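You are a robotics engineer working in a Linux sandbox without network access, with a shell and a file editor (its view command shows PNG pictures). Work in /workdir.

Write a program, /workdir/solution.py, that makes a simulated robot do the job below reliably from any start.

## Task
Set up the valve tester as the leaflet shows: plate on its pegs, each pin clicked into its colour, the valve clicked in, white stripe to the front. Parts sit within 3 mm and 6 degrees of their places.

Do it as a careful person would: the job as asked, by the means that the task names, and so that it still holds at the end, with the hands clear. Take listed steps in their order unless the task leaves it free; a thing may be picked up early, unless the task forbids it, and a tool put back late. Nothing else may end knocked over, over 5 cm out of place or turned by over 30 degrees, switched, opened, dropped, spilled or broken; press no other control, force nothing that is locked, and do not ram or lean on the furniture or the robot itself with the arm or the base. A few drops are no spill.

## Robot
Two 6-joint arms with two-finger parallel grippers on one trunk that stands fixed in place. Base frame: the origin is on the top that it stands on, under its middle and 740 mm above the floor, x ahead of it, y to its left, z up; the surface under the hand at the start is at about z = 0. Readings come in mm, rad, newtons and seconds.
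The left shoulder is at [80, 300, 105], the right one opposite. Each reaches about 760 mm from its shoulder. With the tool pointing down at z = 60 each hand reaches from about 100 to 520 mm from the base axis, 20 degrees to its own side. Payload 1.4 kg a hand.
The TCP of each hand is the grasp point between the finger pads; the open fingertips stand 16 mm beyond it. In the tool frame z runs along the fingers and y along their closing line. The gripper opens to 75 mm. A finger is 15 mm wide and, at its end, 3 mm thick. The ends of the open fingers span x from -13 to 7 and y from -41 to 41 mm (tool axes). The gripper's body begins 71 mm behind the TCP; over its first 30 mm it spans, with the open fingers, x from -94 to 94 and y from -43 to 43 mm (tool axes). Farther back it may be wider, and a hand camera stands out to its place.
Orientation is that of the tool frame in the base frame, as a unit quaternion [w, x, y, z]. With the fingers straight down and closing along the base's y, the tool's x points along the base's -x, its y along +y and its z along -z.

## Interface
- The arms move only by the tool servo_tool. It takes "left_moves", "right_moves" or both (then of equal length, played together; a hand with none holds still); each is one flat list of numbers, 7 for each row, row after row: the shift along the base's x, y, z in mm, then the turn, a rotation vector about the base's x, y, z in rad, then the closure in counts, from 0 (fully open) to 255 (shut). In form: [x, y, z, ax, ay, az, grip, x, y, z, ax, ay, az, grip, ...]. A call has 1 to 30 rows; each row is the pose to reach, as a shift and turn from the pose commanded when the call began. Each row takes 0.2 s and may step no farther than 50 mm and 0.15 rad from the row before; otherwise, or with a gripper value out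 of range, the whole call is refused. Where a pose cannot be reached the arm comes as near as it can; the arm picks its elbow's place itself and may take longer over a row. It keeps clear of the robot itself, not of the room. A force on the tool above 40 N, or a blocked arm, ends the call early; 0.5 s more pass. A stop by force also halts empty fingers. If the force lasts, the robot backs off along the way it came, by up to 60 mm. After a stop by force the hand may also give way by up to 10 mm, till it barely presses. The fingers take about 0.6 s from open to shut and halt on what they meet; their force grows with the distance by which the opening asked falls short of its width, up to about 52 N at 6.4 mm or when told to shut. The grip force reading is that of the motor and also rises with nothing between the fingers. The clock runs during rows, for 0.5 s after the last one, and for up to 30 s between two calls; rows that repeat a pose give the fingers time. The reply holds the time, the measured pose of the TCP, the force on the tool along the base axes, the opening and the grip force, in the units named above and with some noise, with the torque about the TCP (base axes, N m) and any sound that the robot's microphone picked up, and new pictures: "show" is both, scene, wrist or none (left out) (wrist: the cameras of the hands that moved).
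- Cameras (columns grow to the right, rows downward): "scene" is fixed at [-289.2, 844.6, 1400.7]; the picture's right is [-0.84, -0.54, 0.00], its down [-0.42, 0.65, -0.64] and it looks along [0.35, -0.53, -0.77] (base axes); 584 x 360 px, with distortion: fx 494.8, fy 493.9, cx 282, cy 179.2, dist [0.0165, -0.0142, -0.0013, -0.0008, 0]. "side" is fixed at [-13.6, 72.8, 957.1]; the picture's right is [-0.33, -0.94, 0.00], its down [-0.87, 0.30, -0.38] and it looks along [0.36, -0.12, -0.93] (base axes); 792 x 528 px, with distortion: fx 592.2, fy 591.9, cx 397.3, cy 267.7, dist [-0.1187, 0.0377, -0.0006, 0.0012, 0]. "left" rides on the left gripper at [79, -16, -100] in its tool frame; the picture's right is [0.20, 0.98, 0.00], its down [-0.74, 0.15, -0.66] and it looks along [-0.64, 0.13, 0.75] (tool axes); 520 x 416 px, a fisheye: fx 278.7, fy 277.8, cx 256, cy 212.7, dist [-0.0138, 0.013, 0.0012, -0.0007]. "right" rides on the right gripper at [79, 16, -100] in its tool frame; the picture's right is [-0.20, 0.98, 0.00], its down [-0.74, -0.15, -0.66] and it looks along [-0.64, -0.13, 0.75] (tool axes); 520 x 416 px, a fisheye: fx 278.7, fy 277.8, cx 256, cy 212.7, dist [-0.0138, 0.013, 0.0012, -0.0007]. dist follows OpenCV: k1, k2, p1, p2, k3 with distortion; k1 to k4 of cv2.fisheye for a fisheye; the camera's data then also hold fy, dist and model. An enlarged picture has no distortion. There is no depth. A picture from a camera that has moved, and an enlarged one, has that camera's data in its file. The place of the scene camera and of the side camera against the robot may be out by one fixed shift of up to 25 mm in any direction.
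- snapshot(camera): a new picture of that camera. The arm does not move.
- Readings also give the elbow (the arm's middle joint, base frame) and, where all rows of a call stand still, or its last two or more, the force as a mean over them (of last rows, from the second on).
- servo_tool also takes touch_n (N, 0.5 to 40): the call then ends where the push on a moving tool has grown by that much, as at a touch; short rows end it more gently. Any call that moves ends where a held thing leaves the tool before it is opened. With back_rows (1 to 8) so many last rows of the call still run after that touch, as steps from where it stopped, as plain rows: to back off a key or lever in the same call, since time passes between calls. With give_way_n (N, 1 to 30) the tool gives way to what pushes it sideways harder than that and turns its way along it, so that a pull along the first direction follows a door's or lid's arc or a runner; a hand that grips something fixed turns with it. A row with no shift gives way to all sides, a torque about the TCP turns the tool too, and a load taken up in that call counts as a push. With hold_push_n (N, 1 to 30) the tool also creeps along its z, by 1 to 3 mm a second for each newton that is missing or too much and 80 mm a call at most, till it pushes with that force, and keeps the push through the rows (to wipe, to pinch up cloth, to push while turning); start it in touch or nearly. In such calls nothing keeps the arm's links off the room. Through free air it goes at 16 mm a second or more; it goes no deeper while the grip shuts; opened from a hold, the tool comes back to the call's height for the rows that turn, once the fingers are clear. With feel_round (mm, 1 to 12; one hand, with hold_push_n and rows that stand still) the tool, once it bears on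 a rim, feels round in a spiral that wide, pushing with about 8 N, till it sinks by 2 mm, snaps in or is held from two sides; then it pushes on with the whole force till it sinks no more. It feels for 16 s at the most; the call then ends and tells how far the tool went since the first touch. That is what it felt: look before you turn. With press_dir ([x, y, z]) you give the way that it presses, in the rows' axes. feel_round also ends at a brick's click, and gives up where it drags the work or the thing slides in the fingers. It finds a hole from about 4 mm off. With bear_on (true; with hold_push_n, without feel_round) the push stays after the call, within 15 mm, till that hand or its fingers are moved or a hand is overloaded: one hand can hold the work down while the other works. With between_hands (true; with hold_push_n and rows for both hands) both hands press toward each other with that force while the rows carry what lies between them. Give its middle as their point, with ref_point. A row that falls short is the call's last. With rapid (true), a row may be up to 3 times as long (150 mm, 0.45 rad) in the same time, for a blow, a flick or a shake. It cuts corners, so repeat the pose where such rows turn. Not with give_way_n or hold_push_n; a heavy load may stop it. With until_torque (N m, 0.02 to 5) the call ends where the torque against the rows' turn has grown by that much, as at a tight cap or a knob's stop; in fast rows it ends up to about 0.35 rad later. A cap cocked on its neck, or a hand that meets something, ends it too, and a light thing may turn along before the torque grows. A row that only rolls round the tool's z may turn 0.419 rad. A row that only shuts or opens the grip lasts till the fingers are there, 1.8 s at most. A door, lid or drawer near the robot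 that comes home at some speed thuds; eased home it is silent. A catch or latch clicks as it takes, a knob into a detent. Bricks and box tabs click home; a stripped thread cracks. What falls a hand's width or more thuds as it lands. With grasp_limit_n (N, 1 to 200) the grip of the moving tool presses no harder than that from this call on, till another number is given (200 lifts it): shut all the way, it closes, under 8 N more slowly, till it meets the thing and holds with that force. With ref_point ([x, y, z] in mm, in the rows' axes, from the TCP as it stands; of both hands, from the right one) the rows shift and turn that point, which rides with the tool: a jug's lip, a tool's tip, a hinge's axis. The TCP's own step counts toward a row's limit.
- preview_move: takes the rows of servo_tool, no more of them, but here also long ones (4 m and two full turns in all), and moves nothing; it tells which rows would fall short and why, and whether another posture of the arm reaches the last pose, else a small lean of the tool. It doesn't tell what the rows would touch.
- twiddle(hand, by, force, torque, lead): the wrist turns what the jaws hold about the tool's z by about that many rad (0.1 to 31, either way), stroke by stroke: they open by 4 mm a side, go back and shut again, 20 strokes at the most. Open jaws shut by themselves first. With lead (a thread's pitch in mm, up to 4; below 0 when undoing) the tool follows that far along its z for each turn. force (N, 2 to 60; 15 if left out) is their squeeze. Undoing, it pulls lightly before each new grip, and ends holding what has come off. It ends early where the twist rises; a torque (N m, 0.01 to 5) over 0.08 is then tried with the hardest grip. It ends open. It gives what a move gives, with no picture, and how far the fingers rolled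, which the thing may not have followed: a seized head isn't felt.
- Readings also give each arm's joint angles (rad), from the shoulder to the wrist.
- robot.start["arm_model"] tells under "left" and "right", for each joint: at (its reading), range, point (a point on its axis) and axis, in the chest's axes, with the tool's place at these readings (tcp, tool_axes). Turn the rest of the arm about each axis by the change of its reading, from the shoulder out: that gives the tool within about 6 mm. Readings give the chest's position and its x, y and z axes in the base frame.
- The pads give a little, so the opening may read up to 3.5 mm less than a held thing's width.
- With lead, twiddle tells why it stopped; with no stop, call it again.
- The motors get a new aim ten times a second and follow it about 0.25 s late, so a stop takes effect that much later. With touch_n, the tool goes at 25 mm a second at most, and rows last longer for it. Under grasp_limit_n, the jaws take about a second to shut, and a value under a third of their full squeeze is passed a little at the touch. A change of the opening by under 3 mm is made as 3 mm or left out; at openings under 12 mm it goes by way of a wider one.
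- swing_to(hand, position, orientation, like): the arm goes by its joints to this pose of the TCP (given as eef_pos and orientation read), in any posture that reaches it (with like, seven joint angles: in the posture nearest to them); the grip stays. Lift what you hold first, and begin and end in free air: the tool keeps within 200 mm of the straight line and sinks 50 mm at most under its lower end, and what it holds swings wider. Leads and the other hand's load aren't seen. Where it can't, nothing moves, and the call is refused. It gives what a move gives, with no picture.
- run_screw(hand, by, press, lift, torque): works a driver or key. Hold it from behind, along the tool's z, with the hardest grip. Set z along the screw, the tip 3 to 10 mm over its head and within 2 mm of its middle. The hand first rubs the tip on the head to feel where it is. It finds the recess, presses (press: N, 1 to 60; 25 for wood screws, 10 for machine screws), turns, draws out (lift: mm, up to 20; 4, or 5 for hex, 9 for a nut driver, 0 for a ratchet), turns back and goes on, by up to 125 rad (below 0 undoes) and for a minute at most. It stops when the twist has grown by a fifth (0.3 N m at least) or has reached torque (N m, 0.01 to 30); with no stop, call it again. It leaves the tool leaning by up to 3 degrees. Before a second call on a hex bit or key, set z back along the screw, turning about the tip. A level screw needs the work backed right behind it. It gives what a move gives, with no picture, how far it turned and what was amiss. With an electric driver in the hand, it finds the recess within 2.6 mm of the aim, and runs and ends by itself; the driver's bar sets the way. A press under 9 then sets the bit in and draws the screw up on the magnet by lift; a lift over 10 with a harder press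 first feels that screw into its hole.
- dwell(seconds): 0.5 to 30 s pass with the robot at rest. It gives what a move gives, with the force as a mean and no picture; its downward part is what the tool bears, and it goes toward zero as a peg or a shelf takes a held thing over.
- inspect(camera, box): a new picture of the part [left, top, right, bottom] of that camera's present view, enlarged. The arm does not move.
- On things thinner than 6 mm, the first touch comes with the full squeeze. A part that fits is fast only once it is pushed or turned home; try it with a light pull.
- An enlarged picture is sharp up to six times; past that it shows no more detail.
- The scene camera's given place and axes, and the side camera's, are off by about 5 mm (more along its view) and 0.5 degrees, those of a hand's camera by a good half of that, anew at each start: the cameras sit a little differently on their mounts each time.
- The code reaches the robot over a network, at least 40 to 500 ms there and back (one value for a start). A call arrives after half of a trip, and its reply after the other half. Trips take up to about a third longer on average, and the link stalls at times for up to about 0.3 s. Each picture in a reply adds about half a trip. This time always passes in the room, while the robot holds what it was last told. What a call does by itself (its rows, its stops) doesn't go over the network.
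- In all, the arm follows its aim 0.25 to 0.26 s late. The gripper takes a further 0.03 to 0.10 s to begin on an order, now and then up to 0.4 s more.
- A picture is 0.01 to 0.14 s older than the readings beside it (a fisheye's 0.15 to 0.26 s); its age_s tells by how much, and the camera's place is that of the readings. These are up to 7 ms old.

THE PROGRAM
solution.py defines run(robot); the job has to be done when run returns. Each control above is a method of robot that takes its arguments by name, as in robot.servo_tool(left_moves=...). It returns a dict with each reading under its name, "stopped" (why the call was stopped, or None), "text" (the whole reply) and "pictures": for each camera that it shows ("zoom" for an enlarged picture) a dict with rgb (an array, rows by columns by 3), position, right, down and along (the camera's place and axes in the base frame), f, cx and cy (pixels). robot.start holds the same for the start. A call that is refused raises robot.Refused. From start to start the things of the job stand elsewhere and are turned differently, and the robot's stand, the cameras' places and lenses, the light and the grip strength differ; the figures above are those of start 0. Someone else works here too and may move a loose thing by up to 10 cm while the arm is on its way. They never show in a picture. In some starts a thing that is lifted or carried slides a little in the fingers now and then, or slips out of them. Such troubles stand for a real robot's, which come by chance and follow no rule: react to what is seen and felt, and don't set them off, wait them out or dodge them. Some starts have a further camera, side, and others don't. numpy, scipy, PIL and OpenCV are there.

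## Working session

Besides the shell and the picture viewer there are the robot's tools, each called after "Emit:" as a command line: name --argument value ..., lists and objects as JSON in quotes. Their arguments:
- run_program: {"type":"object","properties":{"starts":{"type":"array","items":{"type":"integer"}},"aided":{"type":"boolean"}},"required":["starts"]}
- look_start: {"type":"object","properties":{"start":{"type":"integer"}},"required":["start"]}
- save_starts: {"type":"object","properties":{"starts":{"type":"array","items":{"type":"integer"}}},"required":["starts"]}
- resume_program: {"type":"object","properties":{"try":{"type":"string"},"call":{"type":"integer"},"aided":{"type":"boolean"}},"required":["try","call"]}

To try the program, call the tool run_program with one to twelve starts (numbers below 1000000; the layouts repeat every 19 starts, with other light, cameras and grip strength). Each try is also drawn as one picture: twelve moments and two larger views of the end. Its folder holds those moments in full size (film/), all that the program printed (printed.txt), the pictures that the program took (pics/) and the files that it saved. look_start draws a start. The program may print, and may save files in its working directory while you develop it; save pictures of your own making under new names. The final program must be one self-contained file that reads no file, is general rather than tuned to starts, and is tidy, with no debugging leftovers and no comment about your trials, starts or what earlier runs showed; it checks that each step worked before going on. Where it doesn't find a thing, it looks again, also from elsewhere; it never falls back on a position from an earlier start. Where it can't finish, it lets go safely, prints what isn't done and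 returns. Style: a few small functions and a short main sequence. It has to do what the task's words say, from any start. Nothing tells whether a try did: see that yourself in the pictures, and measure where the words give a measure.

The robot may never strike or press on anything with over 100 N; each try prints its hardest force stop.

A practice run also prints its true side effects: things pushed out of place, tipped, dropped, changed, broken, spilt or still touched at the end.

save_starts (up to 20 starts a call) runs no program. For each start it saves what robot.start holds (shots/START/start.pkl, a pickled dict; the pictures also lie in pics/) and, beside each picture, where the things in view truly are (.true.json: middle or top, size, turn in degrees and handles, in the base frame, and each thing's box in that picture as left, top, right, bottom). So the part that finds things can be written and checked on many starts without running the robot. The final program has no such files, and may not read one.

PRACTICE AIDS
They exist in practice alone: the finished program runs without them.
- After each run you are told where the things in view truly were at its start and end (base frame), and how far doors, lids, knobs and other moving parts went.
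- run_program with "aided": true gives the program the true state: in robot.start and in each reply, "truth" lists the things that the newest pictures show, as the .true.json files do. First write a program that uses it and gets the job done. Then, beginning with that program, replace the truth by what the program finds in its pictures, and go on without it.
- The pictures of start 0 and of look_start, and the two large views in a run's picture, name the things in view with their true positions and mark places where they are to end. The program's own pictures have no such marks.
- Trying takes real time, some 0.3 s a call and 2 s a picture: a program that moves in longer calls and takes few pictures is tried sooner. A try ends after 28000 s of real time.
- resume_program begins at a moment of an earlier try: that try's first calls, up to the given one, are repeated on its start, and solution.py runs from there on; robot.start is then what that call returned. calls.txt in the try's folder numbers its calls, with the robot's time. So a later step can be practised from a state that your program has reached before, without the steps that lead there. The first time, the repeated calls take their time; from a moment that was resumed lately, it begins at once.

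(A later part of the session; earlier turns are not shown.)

```bash
cd /workdir; cat > solution.py <<'E'
import numpy as np
from PIL import Image
def run(robot):
    def z(cam, box, name):
        r = robot.inspect(camera=cam, box=box)
        p = r["pictures"]["zoom"]
        print(name, {k:(v if k!='rgb' else v.shape) for k,v in p.items()})
        print(r["text"])
        Image.fromarray(p["rgb"]).save(name+".png")
    z("side",[165,0,460,225],"leaf")
    z("side",[290,170,490,335],"tester")
    z("side",[165,250,305,380],"plate")
    z("side",[470,145,600,295],"pins")
    z("side",[345,85,455,185],"leaf_above")
    z("side",[270,110,370,190],"leaf_6")
    z("side",[190,130,290,215],"leaf_5")
    z("side",[305,10,450,115],"leaf_34")
    z("side",[175,45,325,140],"leaf_12")
E
```

```text
(no output)
```

Emit:
run_program --starts '[0]'

```text
start 0: the program ran to its end; ended at 9 s after 9 calls; force stops 0; side effects: none; picture: runs/002_start0/film.png
truly, at the start (base frame, mm): punched test plate middle [353.0, 255.0, 21.0], turned -70.0 degrees; red pin middle [283.0, -239.0, 17.0], turned 102.0 degrees; blue pin middle [342.0, -280.0, 34.0], turned -90.0 degrees; black pin middle [292.0, -305.0, 34.0], turned -90.0 degrees; green pin middle [278.0, -204.0, 17.0], turned 35.0 degrees; yellow pin middle [342.0, -230.0, 34.0], turned -90.0 degrees; red based valve middle [422.0, -250.0, 67.0], turned -65.0 degrees; card valve tester middle [362.0, -25.0, 58.0], turned -90.0 degrees; blue job board middle [357.0, -25.0, 16.0], turned -90.0 degrees; valve tester leaflet middle [619.0, 1.0, 133.0], turned -92.0 degrees
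truly, at the end (base frame, mm): punched test plate middle [353.0, 255.0, 21.0], turned -70.0 degrees; red pin middle [283.0, -239.0, 17.0], turned 102.0 degrees; blue pin middle [342.0, -280.0, 34.0], turned -90.0 degrees; black pin middle [292.0, -305.0, 34.0], turned -90.0 degrees; green pin middle [278.0, -204.0, 17.0], turned 35.0 degrees; yellow pin middle [342.0, -230.0, 34.0], turned -90.0 degrees; red based valve middle [422.0, -250.0, 67.0], turned -65.0 degrees; card valve tester middle [362.0, -25.0, 58.0], turned -90.0 degrees; blue job board middle [357.0, -25.0, 16.0], turned -90.0 degrees; valve tester leaflet middle [619.0, 1.0, 133.0], turned -92.0 degrees
s; it has an f, cx and cy of its own
tester {'position': array([-13.6,  72.8, 957.1]), 'right': array([-0.3274, -0.9449,  0.    ]), 'down': array([-0.8746,  0.3031, -0.3784]), 'along': array([ 0.3575, -0.1239, -0.9257]), 'f': 1865.9, 'cx': 419.5, 'cy': 310.2, 'age_s': 0.074, 'rgb': (524, 792, 3)}
3.15 times; it has an f, cx and cy of its own
plate {'position': array([-13.6,  72.8, 957.1]), 'right': array([-0.3274, -0.9449,  0.    ]), 'down': array([-0.8746,  0.3031, -0.3784]), 'along': array([ 0.3575, -0.1239, -0.9257]), 'f': 2330.2, 'cx': 1046.5, 'cy': 70.8, 'age_s': 0.041, 'rgb': (524, 792, 3)}
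3.93 times; it has an f, cx and cy of its own
pins {'position': array([-13.6,  72.8, 957.1]), 'right': array([-0.3274, -0.9449,  0.    ]), 'down': array([-0.8746,  0.3031, -0.3784]), 'along': array([ 0.3575, -0.1239, -0.9257]), 'f': 2032.1, 'cx': -82.8, 'cy': 428.5, 'age_s': 0.089, 'rgb': (524, 792, 3)}
3.43 times; it has an f, cx and cy of its own
leaf_above {'position': array([-13.6,  72.8, 957.1]), 'right': array([-0.3274, -0.9449,  0.    ]), 'down': array([-0.8746,  0.3031, -0.3784]), 'along': array([ 0.3575, -0.1239, -0.9257]), 'f': 3040.3, 'cx': 382.3, 'cy': 949.4, 'age_s': 0.09, 'rgb': (524, 792, 3)}
5.13 times; it has an f, cx and cy of its own
leaf_6 {'position': array([-13.6,  72.8, 957.1]), 'right': array([-0.3274, -0.9449,  0.    ]), 'down': array([-0.8746,  0.3031, -0.3784]), 'along': array([ 0.3575, -0.1239, -0.9257]), 'f': 3780.0, 'cx': 895.7, 'cy': 1020.9, 'age_s': 0.048, 'rgb': (524, 792, 3)}
6.38 times; it has an f, cx and cy of its own
leaf_5 {'position': array([-13.6,  72.8, 957.1]), 'right': array([-0.3274, -0.9449,  0.    ]), 'down': array([-0.8746,  0.3031, -0.3784]), 'along': array([ 0.3575, -0.1239, -0.9257]), 'f': 3536.4, 'cx': 1350.5, 'cy': 840.1, 'age_s': 0.098, 'rgb': (524, 792, 3)}
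5.97 times; it has an f, cx and cy of its own
leaf_34 {'position': array([-13.6,  72.8, 957.1]), 'right': array([-0.3274, -0.9449,  0.    ]), 'down': array([-0.8746,  0.3031, -0.3784]), 'along': array([ 0.3575, -0.1239, -0.9257]), 'f': 2811.5, 'cx': 493.4, 'cy': 1254.6, 'age_s': 0.092, 'rgb': (524, 792, 3)}
4.75 times; it has an f, cx and cy of its own
leaf_12 {'position': array([-13.6,  72.8, 957.1]), 'right': array([-0.3274, -0.9449,  0.    ]), 'down': array([-0.8746,  0.3031, -0.3784]), 'along': array([ 0.3575, -0.1239, -0.9257]), 'f': 2983.3, 'cx': 1159.0, 'cy': 1165.9, 'age_s': 0.086, 'rgb': (524, 792, 3)}
5.04 times; it has an f, cx and cy of its own
```

```bash
cd /workdir; ls -R runs/002_start0 | head -60; cat runs/002_start0/calls.txt; ls
```

```text
runs/002_start0:
calls.txt
film
film.png
leaf.png
leaf_12.png
leaf_34.png
leaf_5.png
leaf_6.png
leaf_above.png
pics
pins.png
plate.png
printed.txt
solution.py
tester.png

runs/002_start0/film:
00_0s.png
01_0s.png
02_0s.png
03_6s.png
04_6s.png
05_6s.png
06_6s.png
07_6s.png
08_6s.png
09_9s.png
10_9s.png
11_9s.png

runs/002_start0/pics:
000_left.json
000_left.png
000_right.json
000_right.png
000_scene.json
000_scene.png
000_side.json
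000_side.png
001_zoom.json
001_zoom.png
002_zoom.json
002_zoom.png
003_zoom.json
003_zoom.png
004_zoom.json
004_zoom.png
005_zoom.json
005_zoom.png
006_zoom.json
006_zoom.png
008_zoom.json
008_zoom.png
009_zoom.json
009_zoom.png
010_zoom.json
010_zoom.png
1 0.3 s inspect
2 1.4 s inspect
3 2.5 s inspect
4 3.6 s inspect
5 4.7 s inspect
6 5.7 s inspect
7 6.7 s inspect
8 7.7 s inspect
9 8.7 s inspect
pics
runs
shots
solution.py
start0
tmp
```

View /workdir/runs/002_start0/leaf.png

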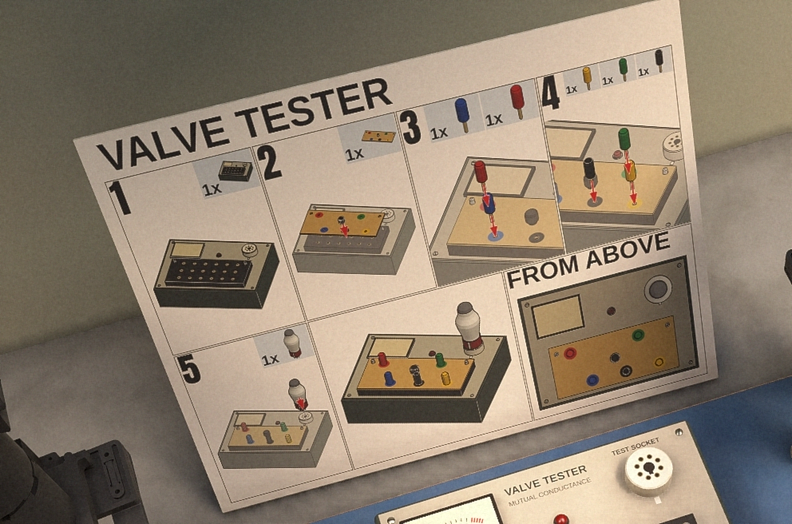

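View /workdir/runs/002_start0/tester.png

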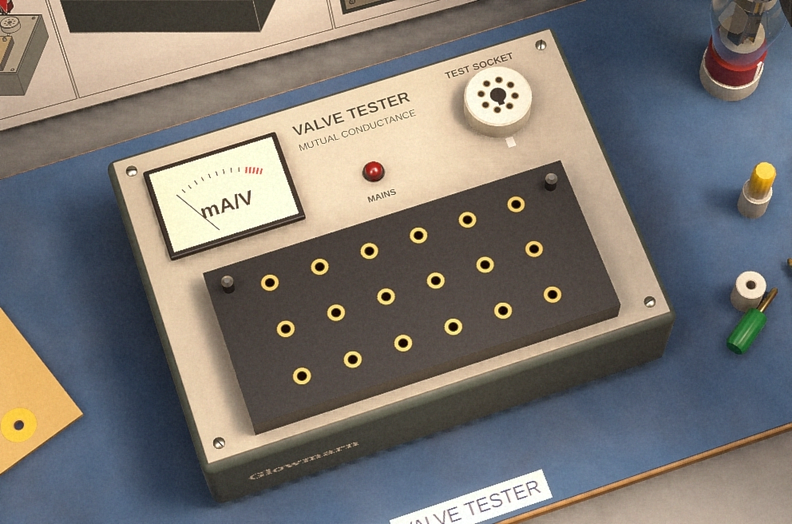

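View /workdir/runs/002_start0/plate.png

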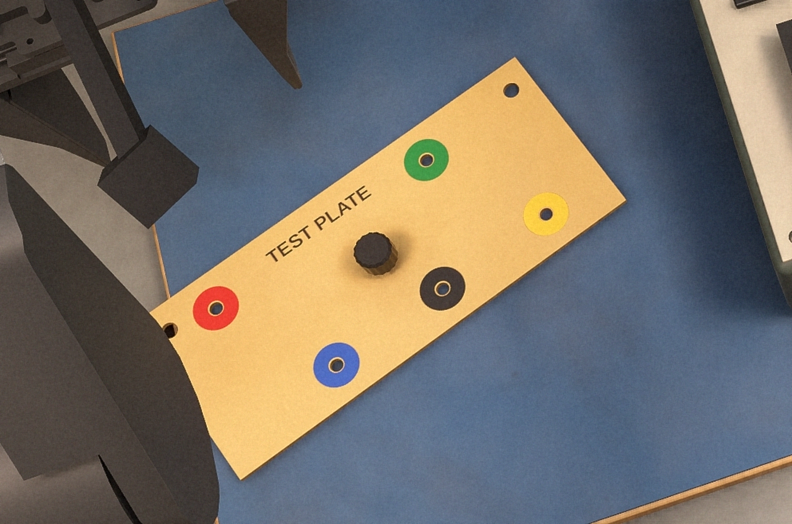

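View /workdir/runs/002_start0/pins.png

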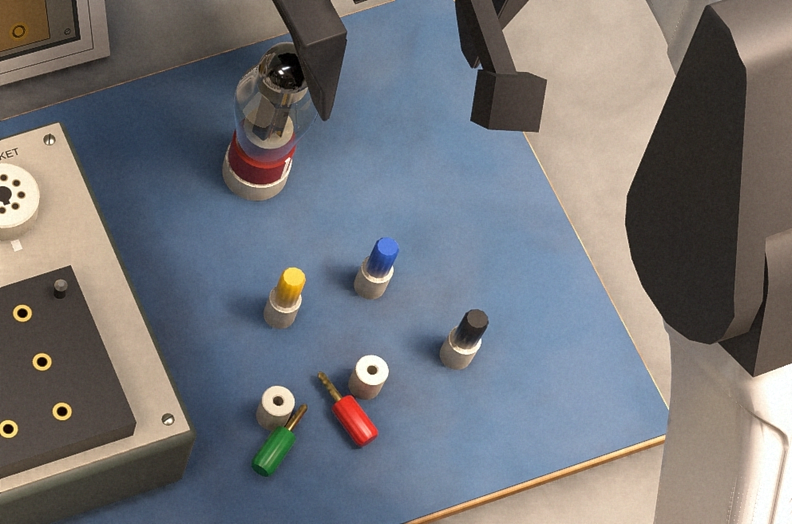

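View /workdir/runs/002_start0/leaf_above.png

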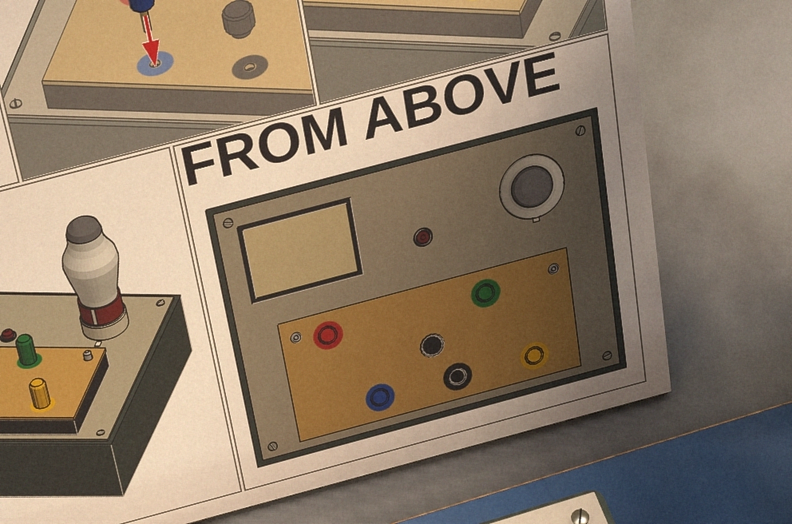

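View /workdir/runs/002_start0/leaf_34.png

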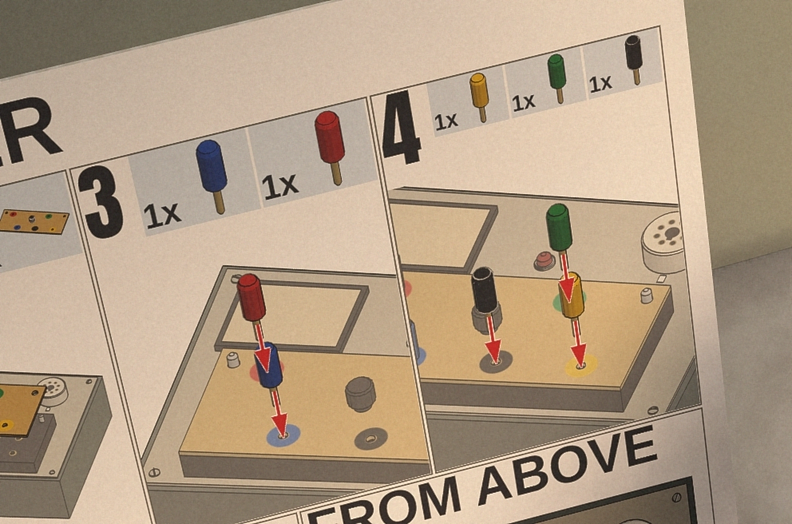

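View /workdir/runs/002_start0/film.png

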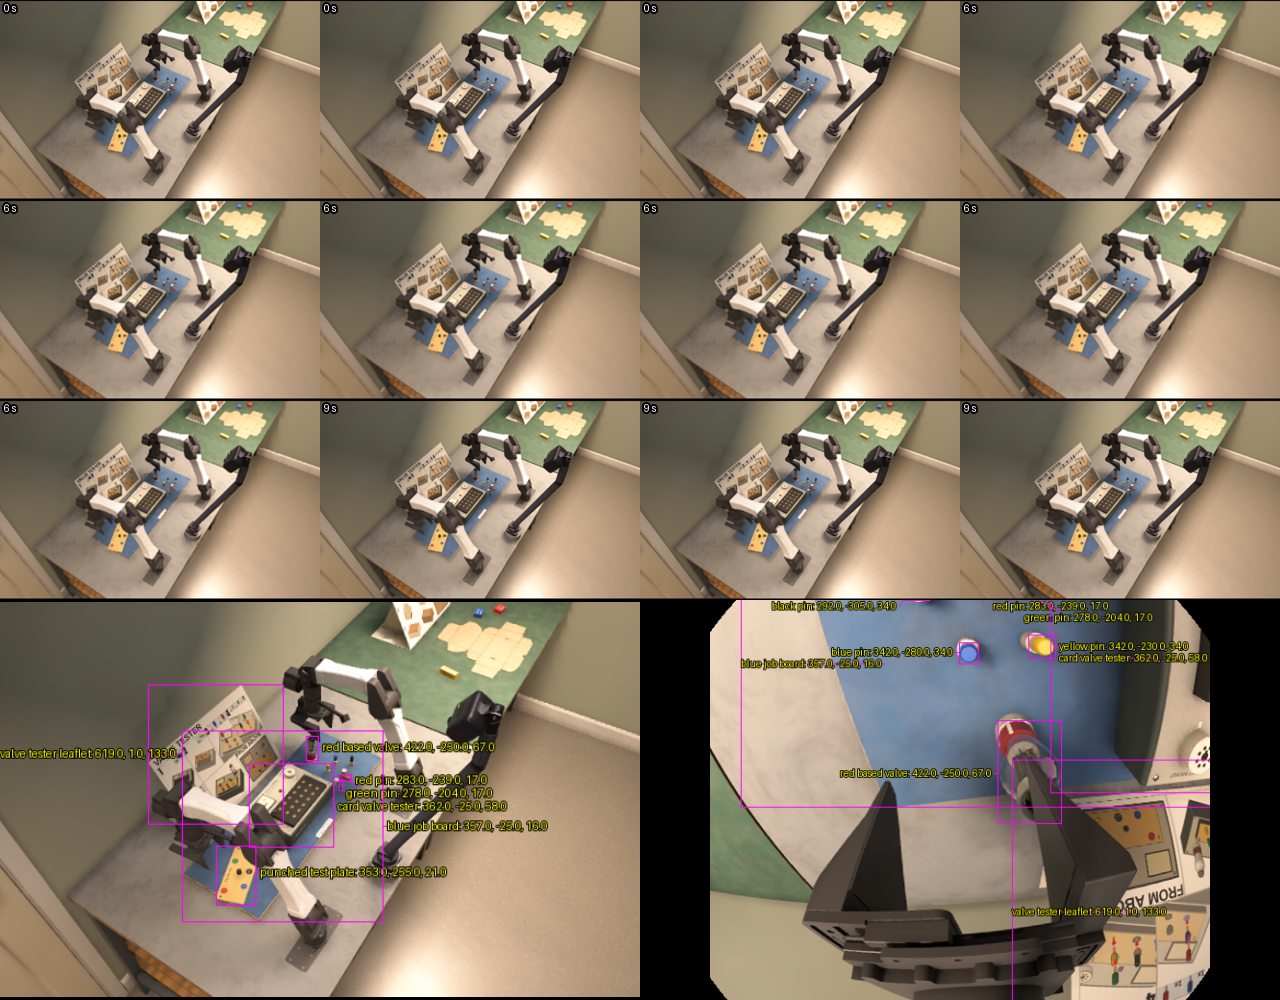

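```bash
cd /workdir; cat > tmp/mont.py <<'E'
import pickle, numpy as np, cv2, sys
def mont(ims, cols):
    h=max(i.shape[0] for i in ims); w=max(i.shape[1] for i in ims)
    rows=(len(ims)+cols-1)//cols
    o=np.zeros((rows*h,cols*w,3),np.uint8)
    for k,i in enumerate(ims):
        o[(k//cols)*h:(k//cols)*h+i.shape[0],(k%cols)*w:(k%cols)*w+i.shape[1]]=i
    return o
if __name__=="__main__":
    D=[pickle.load(open(f'shots/{s}/start.pkl','rb')) for s in range(19)]
    cv2.imwrite('tmp/side_a.png',mont([d['pictures']['side']['rgb'][...,::-1] for d in D[1:7]],2))
    cv2.imwrite('tmp/side_b.png',mont([d['pictures']['side']['rgb'][...,::-1] for d in D[7:13]],2))
    cv2.imwrite('tmp/right_a.png',mont([d['pictures']['right']['rgb'][...,::-1] for d in D[:12]],4))
    cv2.imwrite('tmp/scene_a.png',mont([d['pictures']['scene']['rgb'][...,::-1] for d in D[1:13]],3))
E
python3 tmp/mont.py
```

```text
(no output)
```

View /workdir/tmp/side_a.png

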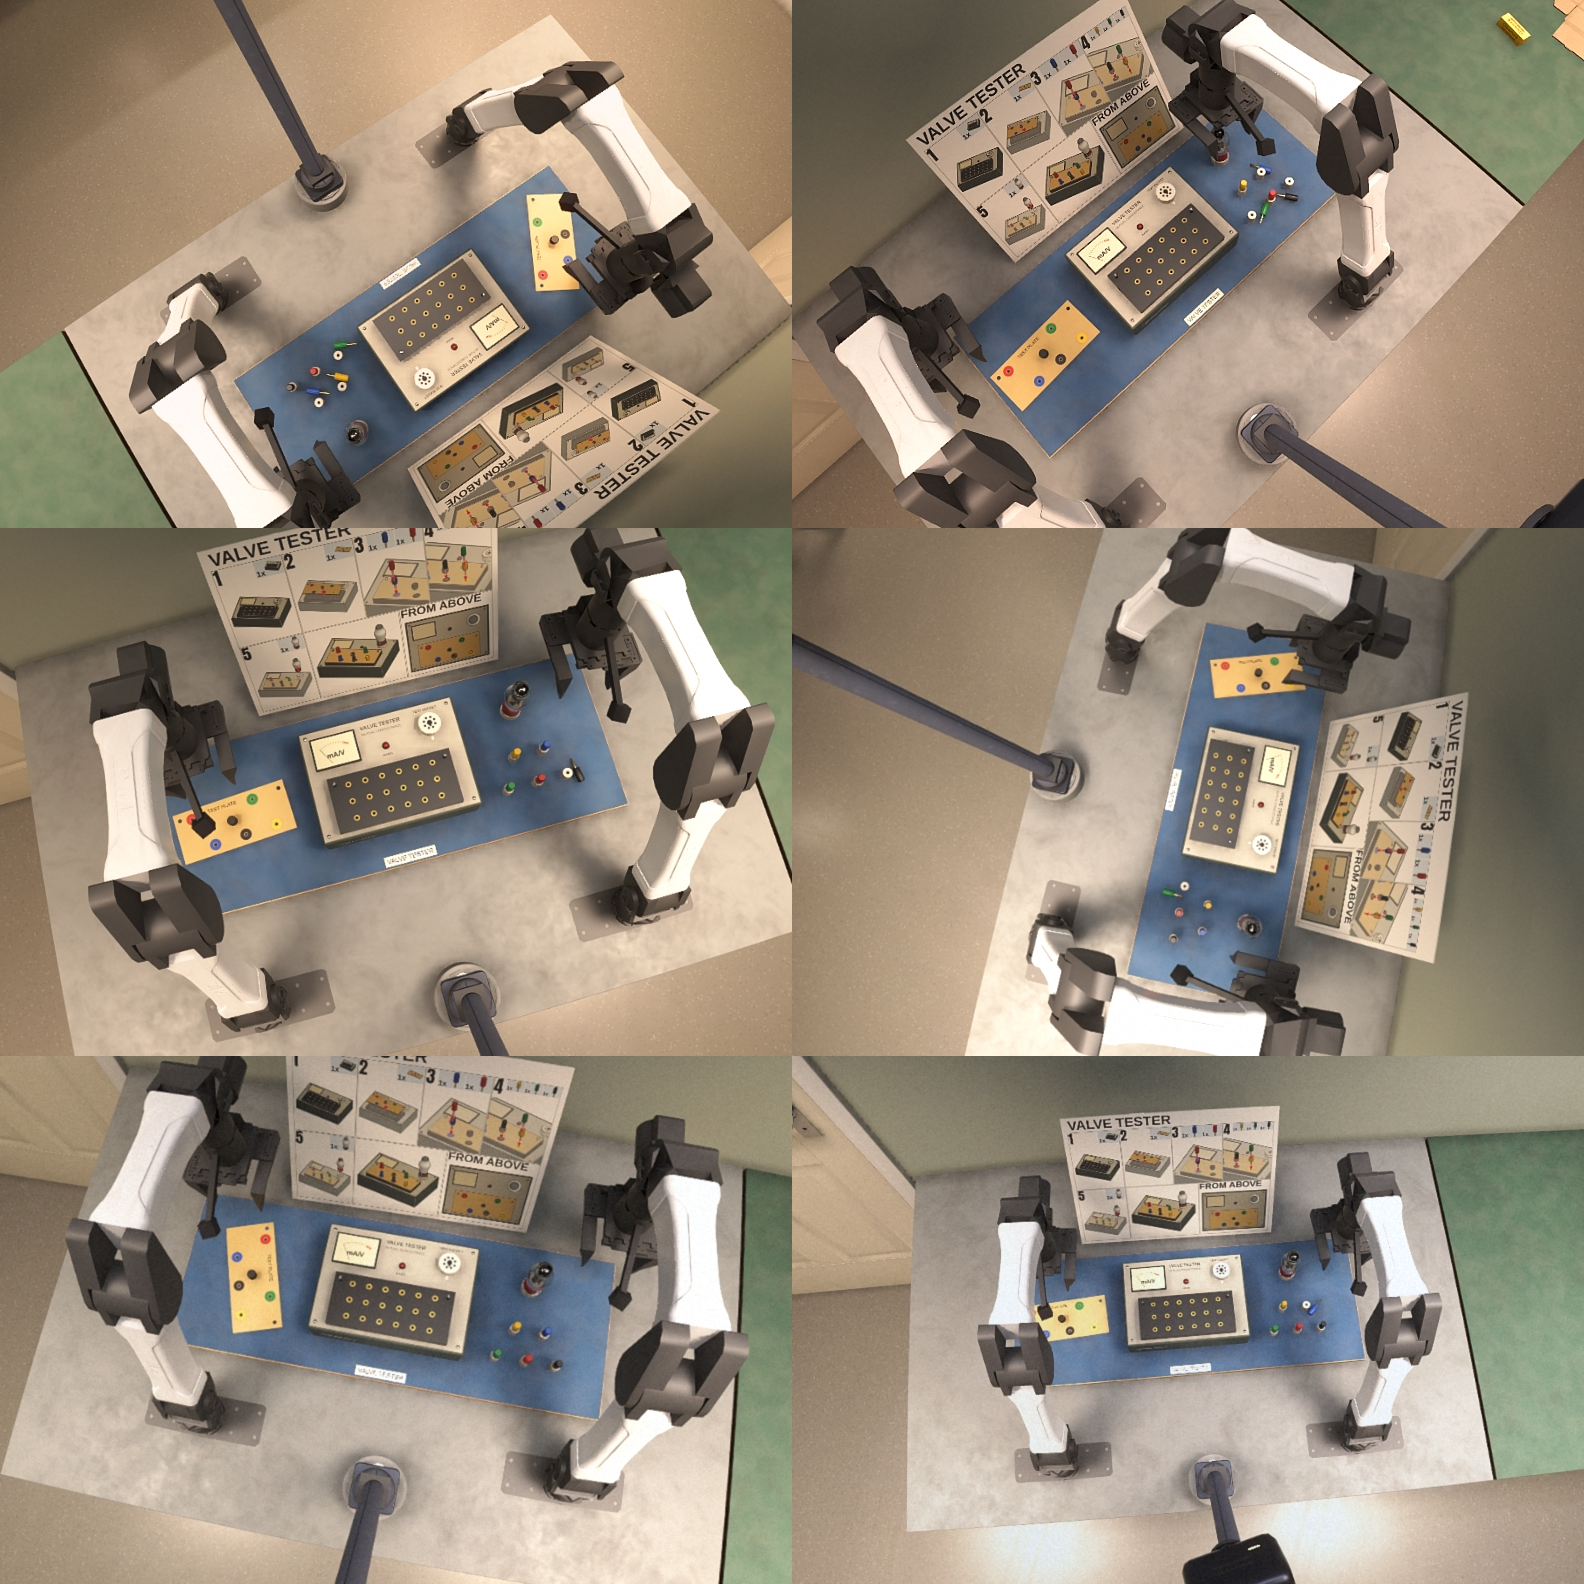

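View /workdir/tmp/right_a.png

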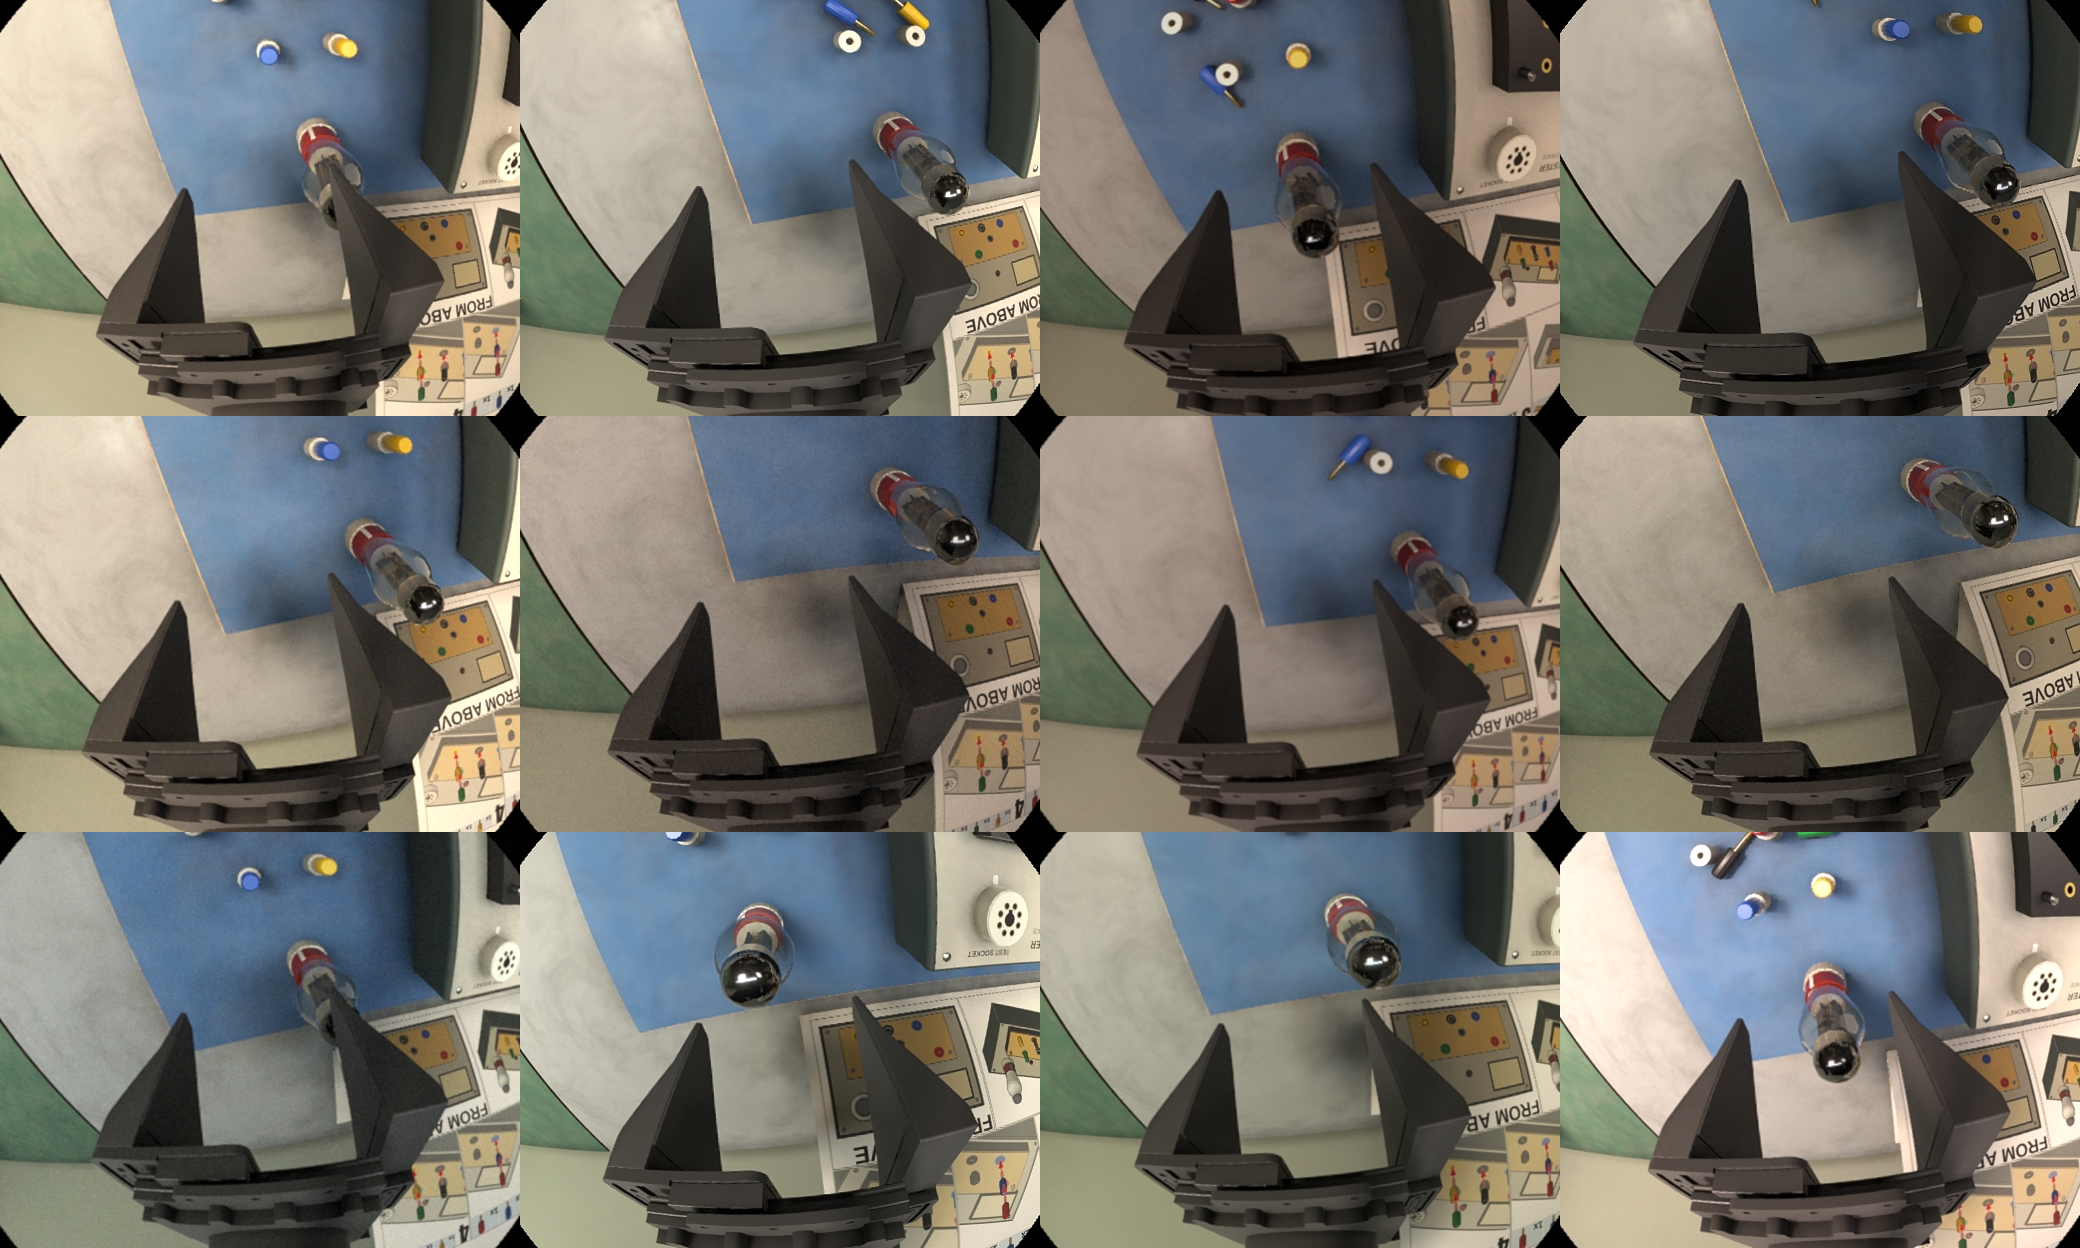

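View /workdir/tmp/scene_a.png

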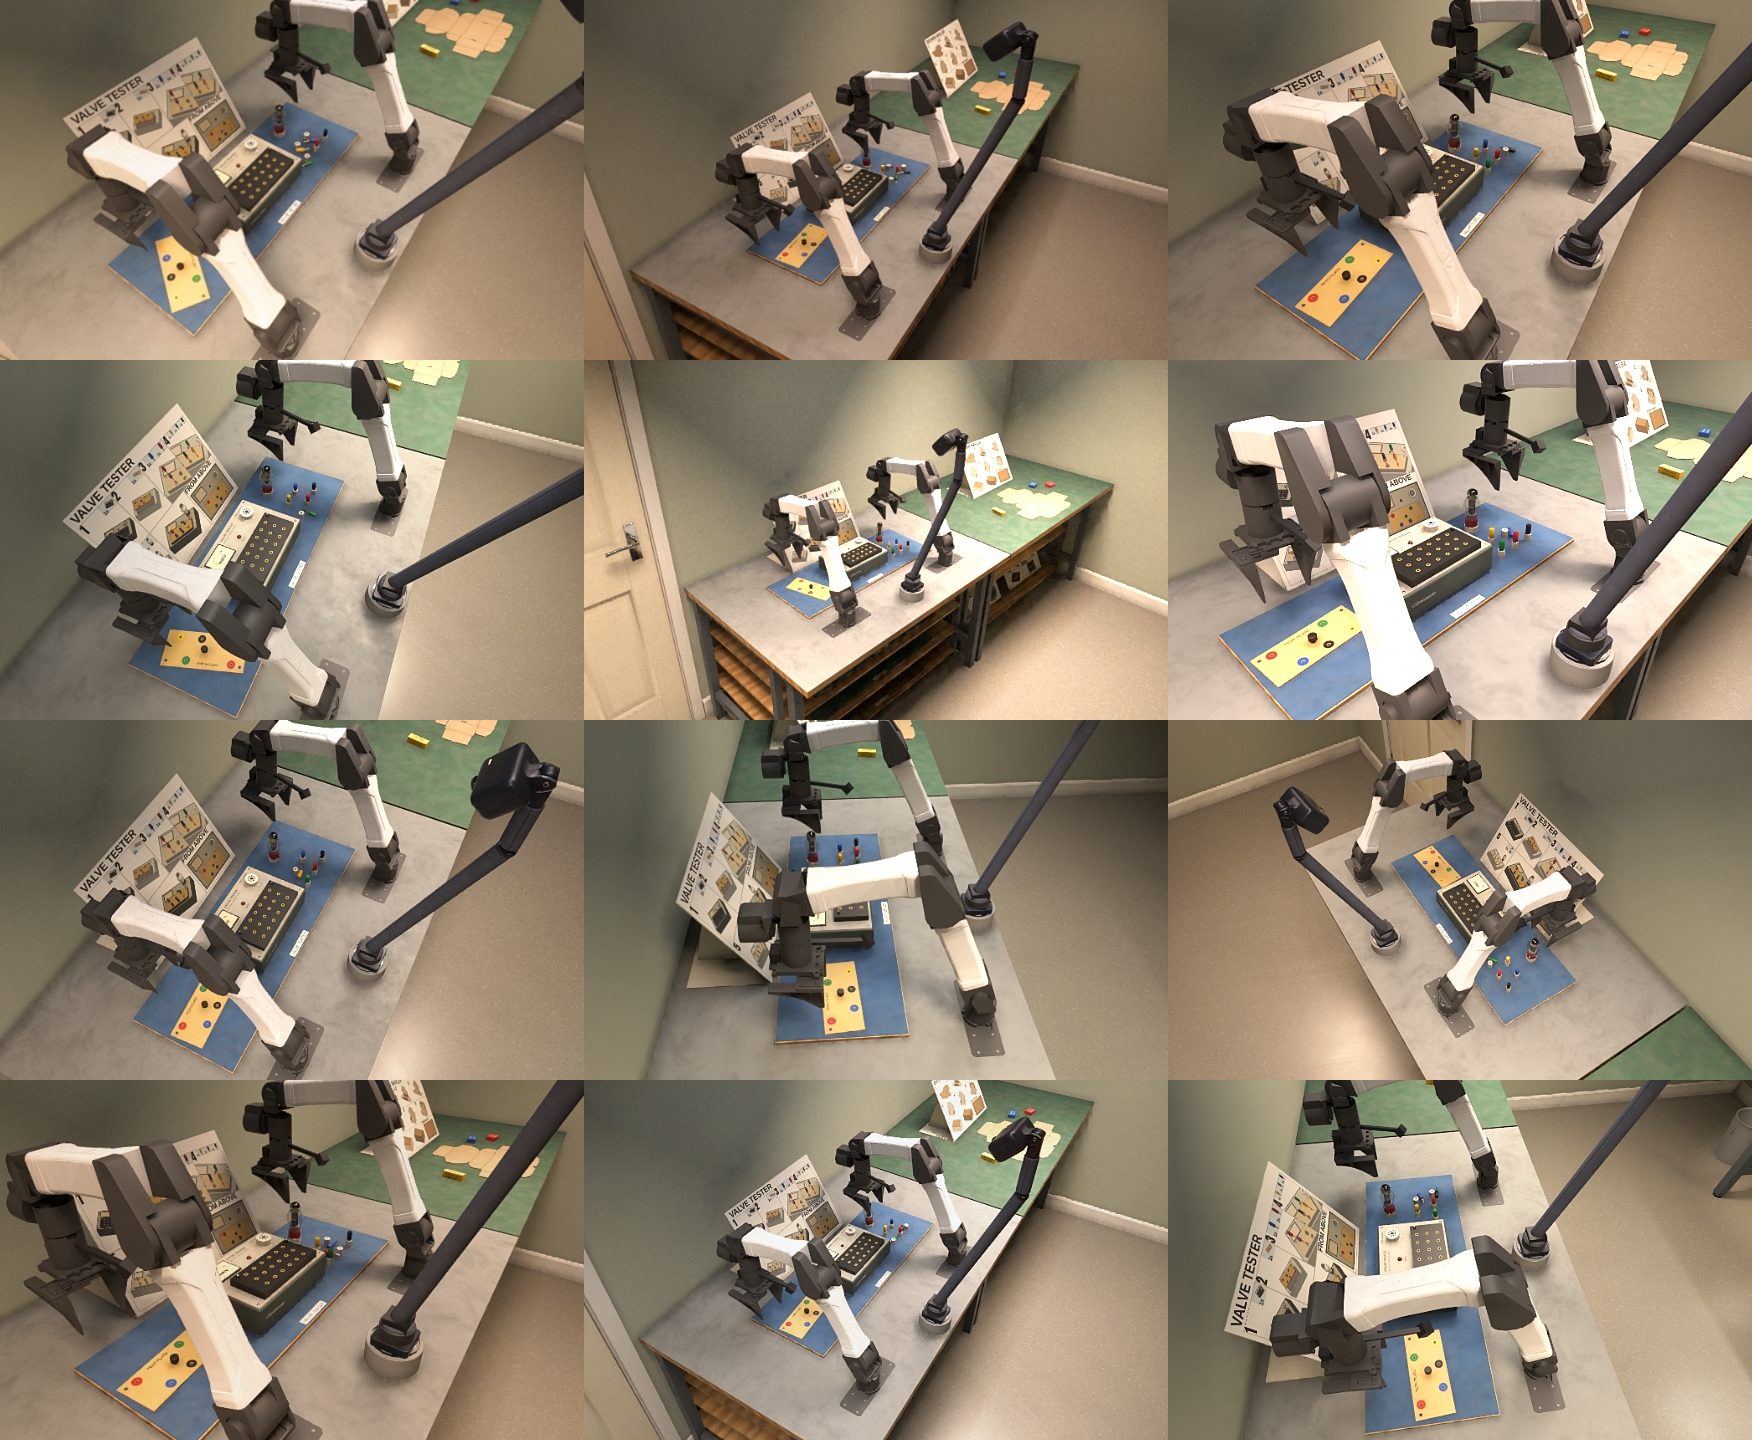

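```bash
cd /workdir; mkdir -p dev; cat > dev/base.py <<'E'
import pickle, time
import numpy as np, cv2
from scipy.spatial.transform import Rotation as Rot
np.set_printoptions(precision=2, suppress=True, linewidth=160)
DOWN=np.diag([-1.,1,-1])
def rv(v): return Rot.from_rotvec(v).as_matrix()
def logR(R): return Rot.from_matrix(R).as_rotvec()
def quatR(q): return Rot.from_quat([q[1],q[2],q[3],q[0]]).as_matrix()
def ori(yaw=0,pitch=0,roll=0):
    # pitch>0: fingers point forward (+x)
    return rv([0,0,np.radians(yaw)])@rv([0,-np.radians(pitch),0])@rv([np.radians(roll),0,0])@DOWN
class Bot:
    def __init__(s,robot):
        s.r=robot; s.last=robot.start; s.grip={'left':0,'right':0}; s.log=[]
    def pose(s,h): return np.array(s.last[h+'_eef_pos']),quatR(s.last[h+'_orientation'])
    def rows(s,h,rows,**k):
        s.last=s.r.servo_tool(**{h+'_moves':[float(x) for r in rows for x in r]},**k); return s.last
    def rel(s,h,d,w=(0,0,0),step=30,astep=0.12,hold=0,**k):
        d=np.array(d,float); w=np.array(w,float)
        n=int(max(1,np.ceil(np.linalg.norm(d)/step),np.ceil(np.linalg.norm(w)/astep)))
        n=min(n,30-hold)
        return s.rows(h,[[*(d*min(i+1,n)/n),*(w*min(i+1,n)/n),s.grip[h]] for i in range(n+hold)],**k)
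    def go(s,h,p,R,**k):
        p0,R0=s.pose(h); return s.rel(h,np.array(p)-p0,logR(R@R0.T),**k)
    def keep(s,tag,r=None,**k):
        r=dict(r or s.last); r.update(tag=tag,**k); s.log.append(r)
    def save(s,name='log.pkl'): pickle.dump(s.log,open(name,'wb'))
def project(c,P):
    X=(np.atleast_2d(P)-c['position'])@np.array([c['right'],c['down'],c['along']]).T
    if c.get('model')=='fisheye':
        r=np.hypot(X[:,0],X[:,1])+1e-9; t=np.arctan2(r,X[:,2]); k=c['dist']
        td=t*(1+k[0]*t**2+k[1]*t**4+k[2]*t**6+k[3]*t**8); xy=X[:,:2]*(td/r)[:,None]
    else:
        xy=X[:,:2]/X[:,2:]
        if 'dist' in c:
            k1,k2,p1,p2,k3=c['dist']; x,y=xy.T; r2=x*x+y*y; g=1+k1*r2+k2*r2**2+k3*r2**3
            xy=np.c_[x*g+2*p1*x*y+p2*(r2+2*x*x),y*g+p1*(r2+2*y*y)+2*p2*x*y]
    return xy*[c['f'],c.get('fy',c['f'])]+[c['cx'],c['cy']]
E
cat > dev/e1.py <<'E'
def run(robot):
    import os
    print(os.getcwd(), os.listdir('.'))
    b=Bot(robot); b.keep('start')
    T=np.array([362,-25,95.])
    b.rel('right',[0,0,130]); b.rel('left',[0,0,130])
    print(b.last['text'])
    rng=np.random.default_rng(0)
    for h,sg in (('right',-1),('left',1)):
        for i,(dx,dy,z,yaw,pitch,roll) in enumerate([(0,0,250,0,0,0),(-30,60,230,0,0,0),(0,0,180,0,0,0),(0,40,220,40,0,0),(0,-30,220,-30,0,0),(-20,0,230,0,-20,0),(-30,30,200,0,20,0),(0,100,230,80,0,0),(-20,60,200,45,25,0),(0,0,260,0,-10,20),(0,0,240,0,-10,-20),(0,0,250,0,0,0)]):
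            p=np.array([T[0]+dx,T[1]+sg*dy,z]); R=ori(-sg*yaw,pitch,sg*roll)
            b.go(h,p,R); e1=b.pose(h)[0]-p
            b.go(h,p,R,hold=2,show='wrist'); b.keep('plain',hand=h)
            print(h,i,'err1',e1,'err2',b.pose(h)[0]-p,np.degrees(logR(b.pose(h)[1]@R.T)),b.last[h+'_ft_force'],b.last['time'],b.last['stopped'])
            c=b.last['pictures'][h]
            uv=project(c,T+np.array([[90,125,0],[90,-125,0],[-90,125,0],[-90,-125,0]]))
            box=[int(max(0,uv[:,0].min())),int(max(0,uv[:,1].min())),int(min(519,uv[:,0].max())),int(min(415,uv[:,1].max()))]
            r=robot.inspect(camera=h,box=box); b.keep('zoom',r,hand=h,box=box)
            if i==0: print(box, r.keys(), r['text'], {k:v for k,v in r['pictures']['zoom'].items() if k!='rgb'})
        b.go(h,[330,sg*300,260],ori())
    b.save()
E
cat dev/base.py dev/e1.py > solution.py
```

```text
(no output)
```

Emit:
run_program --starts '[0]'

```text
start 0: the program ran to its end; ended at 92 s after 76 calls; force stops 0; side effects: none; picture: runs/003_start0/film.png
truly, at the start (base frame, mm): punched test plate middle [353.0, 255.0, 21.0], turned -70.0 degrees; red pin middle [283.0, -239.0, 17.0], turned 102.0 degrees; blue pin middle [342.0, -280.0, 34.0], turned -90.0 degrees; black pin middle [292.0, -305.0, 34.0], turned -90.0 degrees; green pin middle [278.0, -204.0, 17.0], turned 35.0 degrees; yellow pin middle [342.0, -230.0, 34.0], turned -90.0 degrees; red based valve middle [422.0, -250.0, 67.0], turned -65.0 degrees; card valve tester middle [362.0, -25.0, 58.0], turned -90.0 degrees; blue job board middle [357.0, -25.0, 16.0], turned -90.0 degrees; valve tester leaflet middle [619.0, 1.0, 133.0], turned -92.0 degrees
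truly, at the end (base frame, mm): punched test plate middle [353.0, 255.0, 21.0], turned -70.0 degrees; red pin middle [283.0, -239.0, 17.0], turned 102.0 degrees; blue pin middle [342.0, -280.0, 34.0], turned -90.0 degrees; black pin middle [292.0, -305.0, 34.0], turned -90.0 degrees; green pin middle [278.0, -204.0, 17.0], turned 35.0 degrees; yellow pin middle [342.0, -230.0, 34.0], turned -90.0 degrees; red based valve middle [422.0, -250.0, 67.0], turned -65.0 degrees; card valve tester middle [362.0, -25.0, 58.0], turned -90.0 degrees; blue job board middle [357.0, -25.0, 16.0], turned -90.0 degrees; valve tester leaflet middle [619.0, 1.0, 133.0], turned -92.0 degrees
5.6 None
right 4 err1 [   9.6 -180.5  -58.1] err2 [   8.8 -172.6  -55.5] [ 0.86 -2.15 29.88] [-2.8, -2.2, -2.4] 19.1 None
right 5 err1 [  28.4 -140.8  -65.4] err2 [  27.9 -138.9  -65.3] [  1.36 -21.95  -0.24] [-1.9, -0.3, -1.4] 22.5 None
right 6 err1 [-3.7  0.4 -4.9] err2 [1.7 1.9 0.1] [-0.05 -0.39 -0.36] [3.2, 2.7, 1.9] 27.2 None
right 7 err1 [-15.8  44.5 -14. ] err2 [-14.8  42.6 -13.7] [ 10.84 -11.27 -46.9 ] [-0.3, 0.9, -0.6] 31.4 None
right 8 err1 [-0.4 -2.3 -3.6] err2 [ 0.5 -0.8 -0.3] [0.01 0.   0.04] [2.9, 2.3, 2.3] 35.7 None
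right 9 err1 [-15.3 -42.8 -42.1] err2 [-15.4 -42.6 -41.8] [ 25.1  -19.5   33.55] [1.7, -0.1, 0.3] 39.6 None
right 10 err1 [-15.3 -42.6 -22. ] err2 [-15.3 -42.6 -22. ] [-14.08 -30.7   30.35] [0.6, 0.9, 1.0] 43.1 None
right 11 err1 [-15.4 -43.  -33.6] err2 [-16.  -42.2 -33.3] [  2.91 -15.23  30.47] [-1.9, -2.5, -1.2] 46.5 None
left 0 err1 [ 36.7 305.3 -96.5] err2 [ 34.  294.7 -97.6] [-0.69  0.   -0.34] [4.6, 0.0, 1.9] 51.0 None
[0, 0, 47, 180] dict_keys(['stopped', 'text', '0.93 times; it has an f, cx and cy of its own', 'pictures']) 0.93 times; it has an f, cx and cy of its own {'position': array([316.7, 255.1, 252.6]), 'right': array([-0.2 ,  0.98, -0.01]), 'down': array([0.74, 0.16, 0.65]), 'along': array([ 0.64,  0.12, -0.76]), 'f': 260.5, 'cx': 558.3, 'cy': 558.3, 'age_s': 0.237}
left 1 err1 [ 58.9 216.7 -72.3] err2 [ 55.2 207.8 -71.1] [-0.8  -0.57  0.23] [7.0, 0.7, 2.2] 54.6 None
left 2 err1 [ 21.2 247.7 -21.3] err2 [ 16.2 221.2 -20.3] [-0.92 -0.69 -0.23] [-1.5, 1.1, -1.7] 58.1 None
left 3 err1 [ 15.1 173.  -59.2] err2 [ 12.9 164.6 -58.4] [-1.53 -0.81 36.9 ] [-2.0, 1.0, -1.6] 61.5 None
left 4 err1 [ 12.  226.6 -56.5] err2 [ 10.5 217.6 -55.2] [ -0.55  -2.43 -31.37] [-4.3, 2.0, -2.6] 64.9 None
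left 5 err1 [ 30.3 186.2 -64.7] err2 [ 29.4 184.3 -64.9] [ -1.43 -22.18  -0.8 ] [-4.4, 1.4, -3.4] 68.6 None
left 6 err1 [ 17.4  63.8 -19.4] err2 [ 17.3  63.6 -19.2] [ 0.23  8.52 -0.66] [0.0, 1.7, -1.8] 72.6 None
left 7 err1 [-13.1  -6.6 -49. ] err2 [-13.1  -6.7 -48.9] [-7.89 -9.6  78.45] [-0.1, 0.1, -0.8] 76.0 None
left 8 err1 [  6.8  33.3 -19.2] err2 [  6.8  33.3 -19.1] [ 5.62 12.54 43.58] [-0.1, 0.6, -1.7] 79.5 None
left 9 err1 [-12.9  93.4 -78.9] err2 [-12.9  93.4 -78.8] [-20.23 -21.13  -1.64] [-1.7, 0.3, -2.3] 82.9 None
left 10 err1 [-10.3  85.  -44.9] err2 [-11.3  83.4 -46.7] [ 17.01 -21.17  -0.9 ] [-3.7, 3.0, -4.4] 86.5 None
left 11 err1 [-11.   82.4 -57.2] err2 [-11.1  82.5 -56.9] [ -2.98 -11.13  -1.49] [-3.8, 2.7, -3.6] 90.0 None
```

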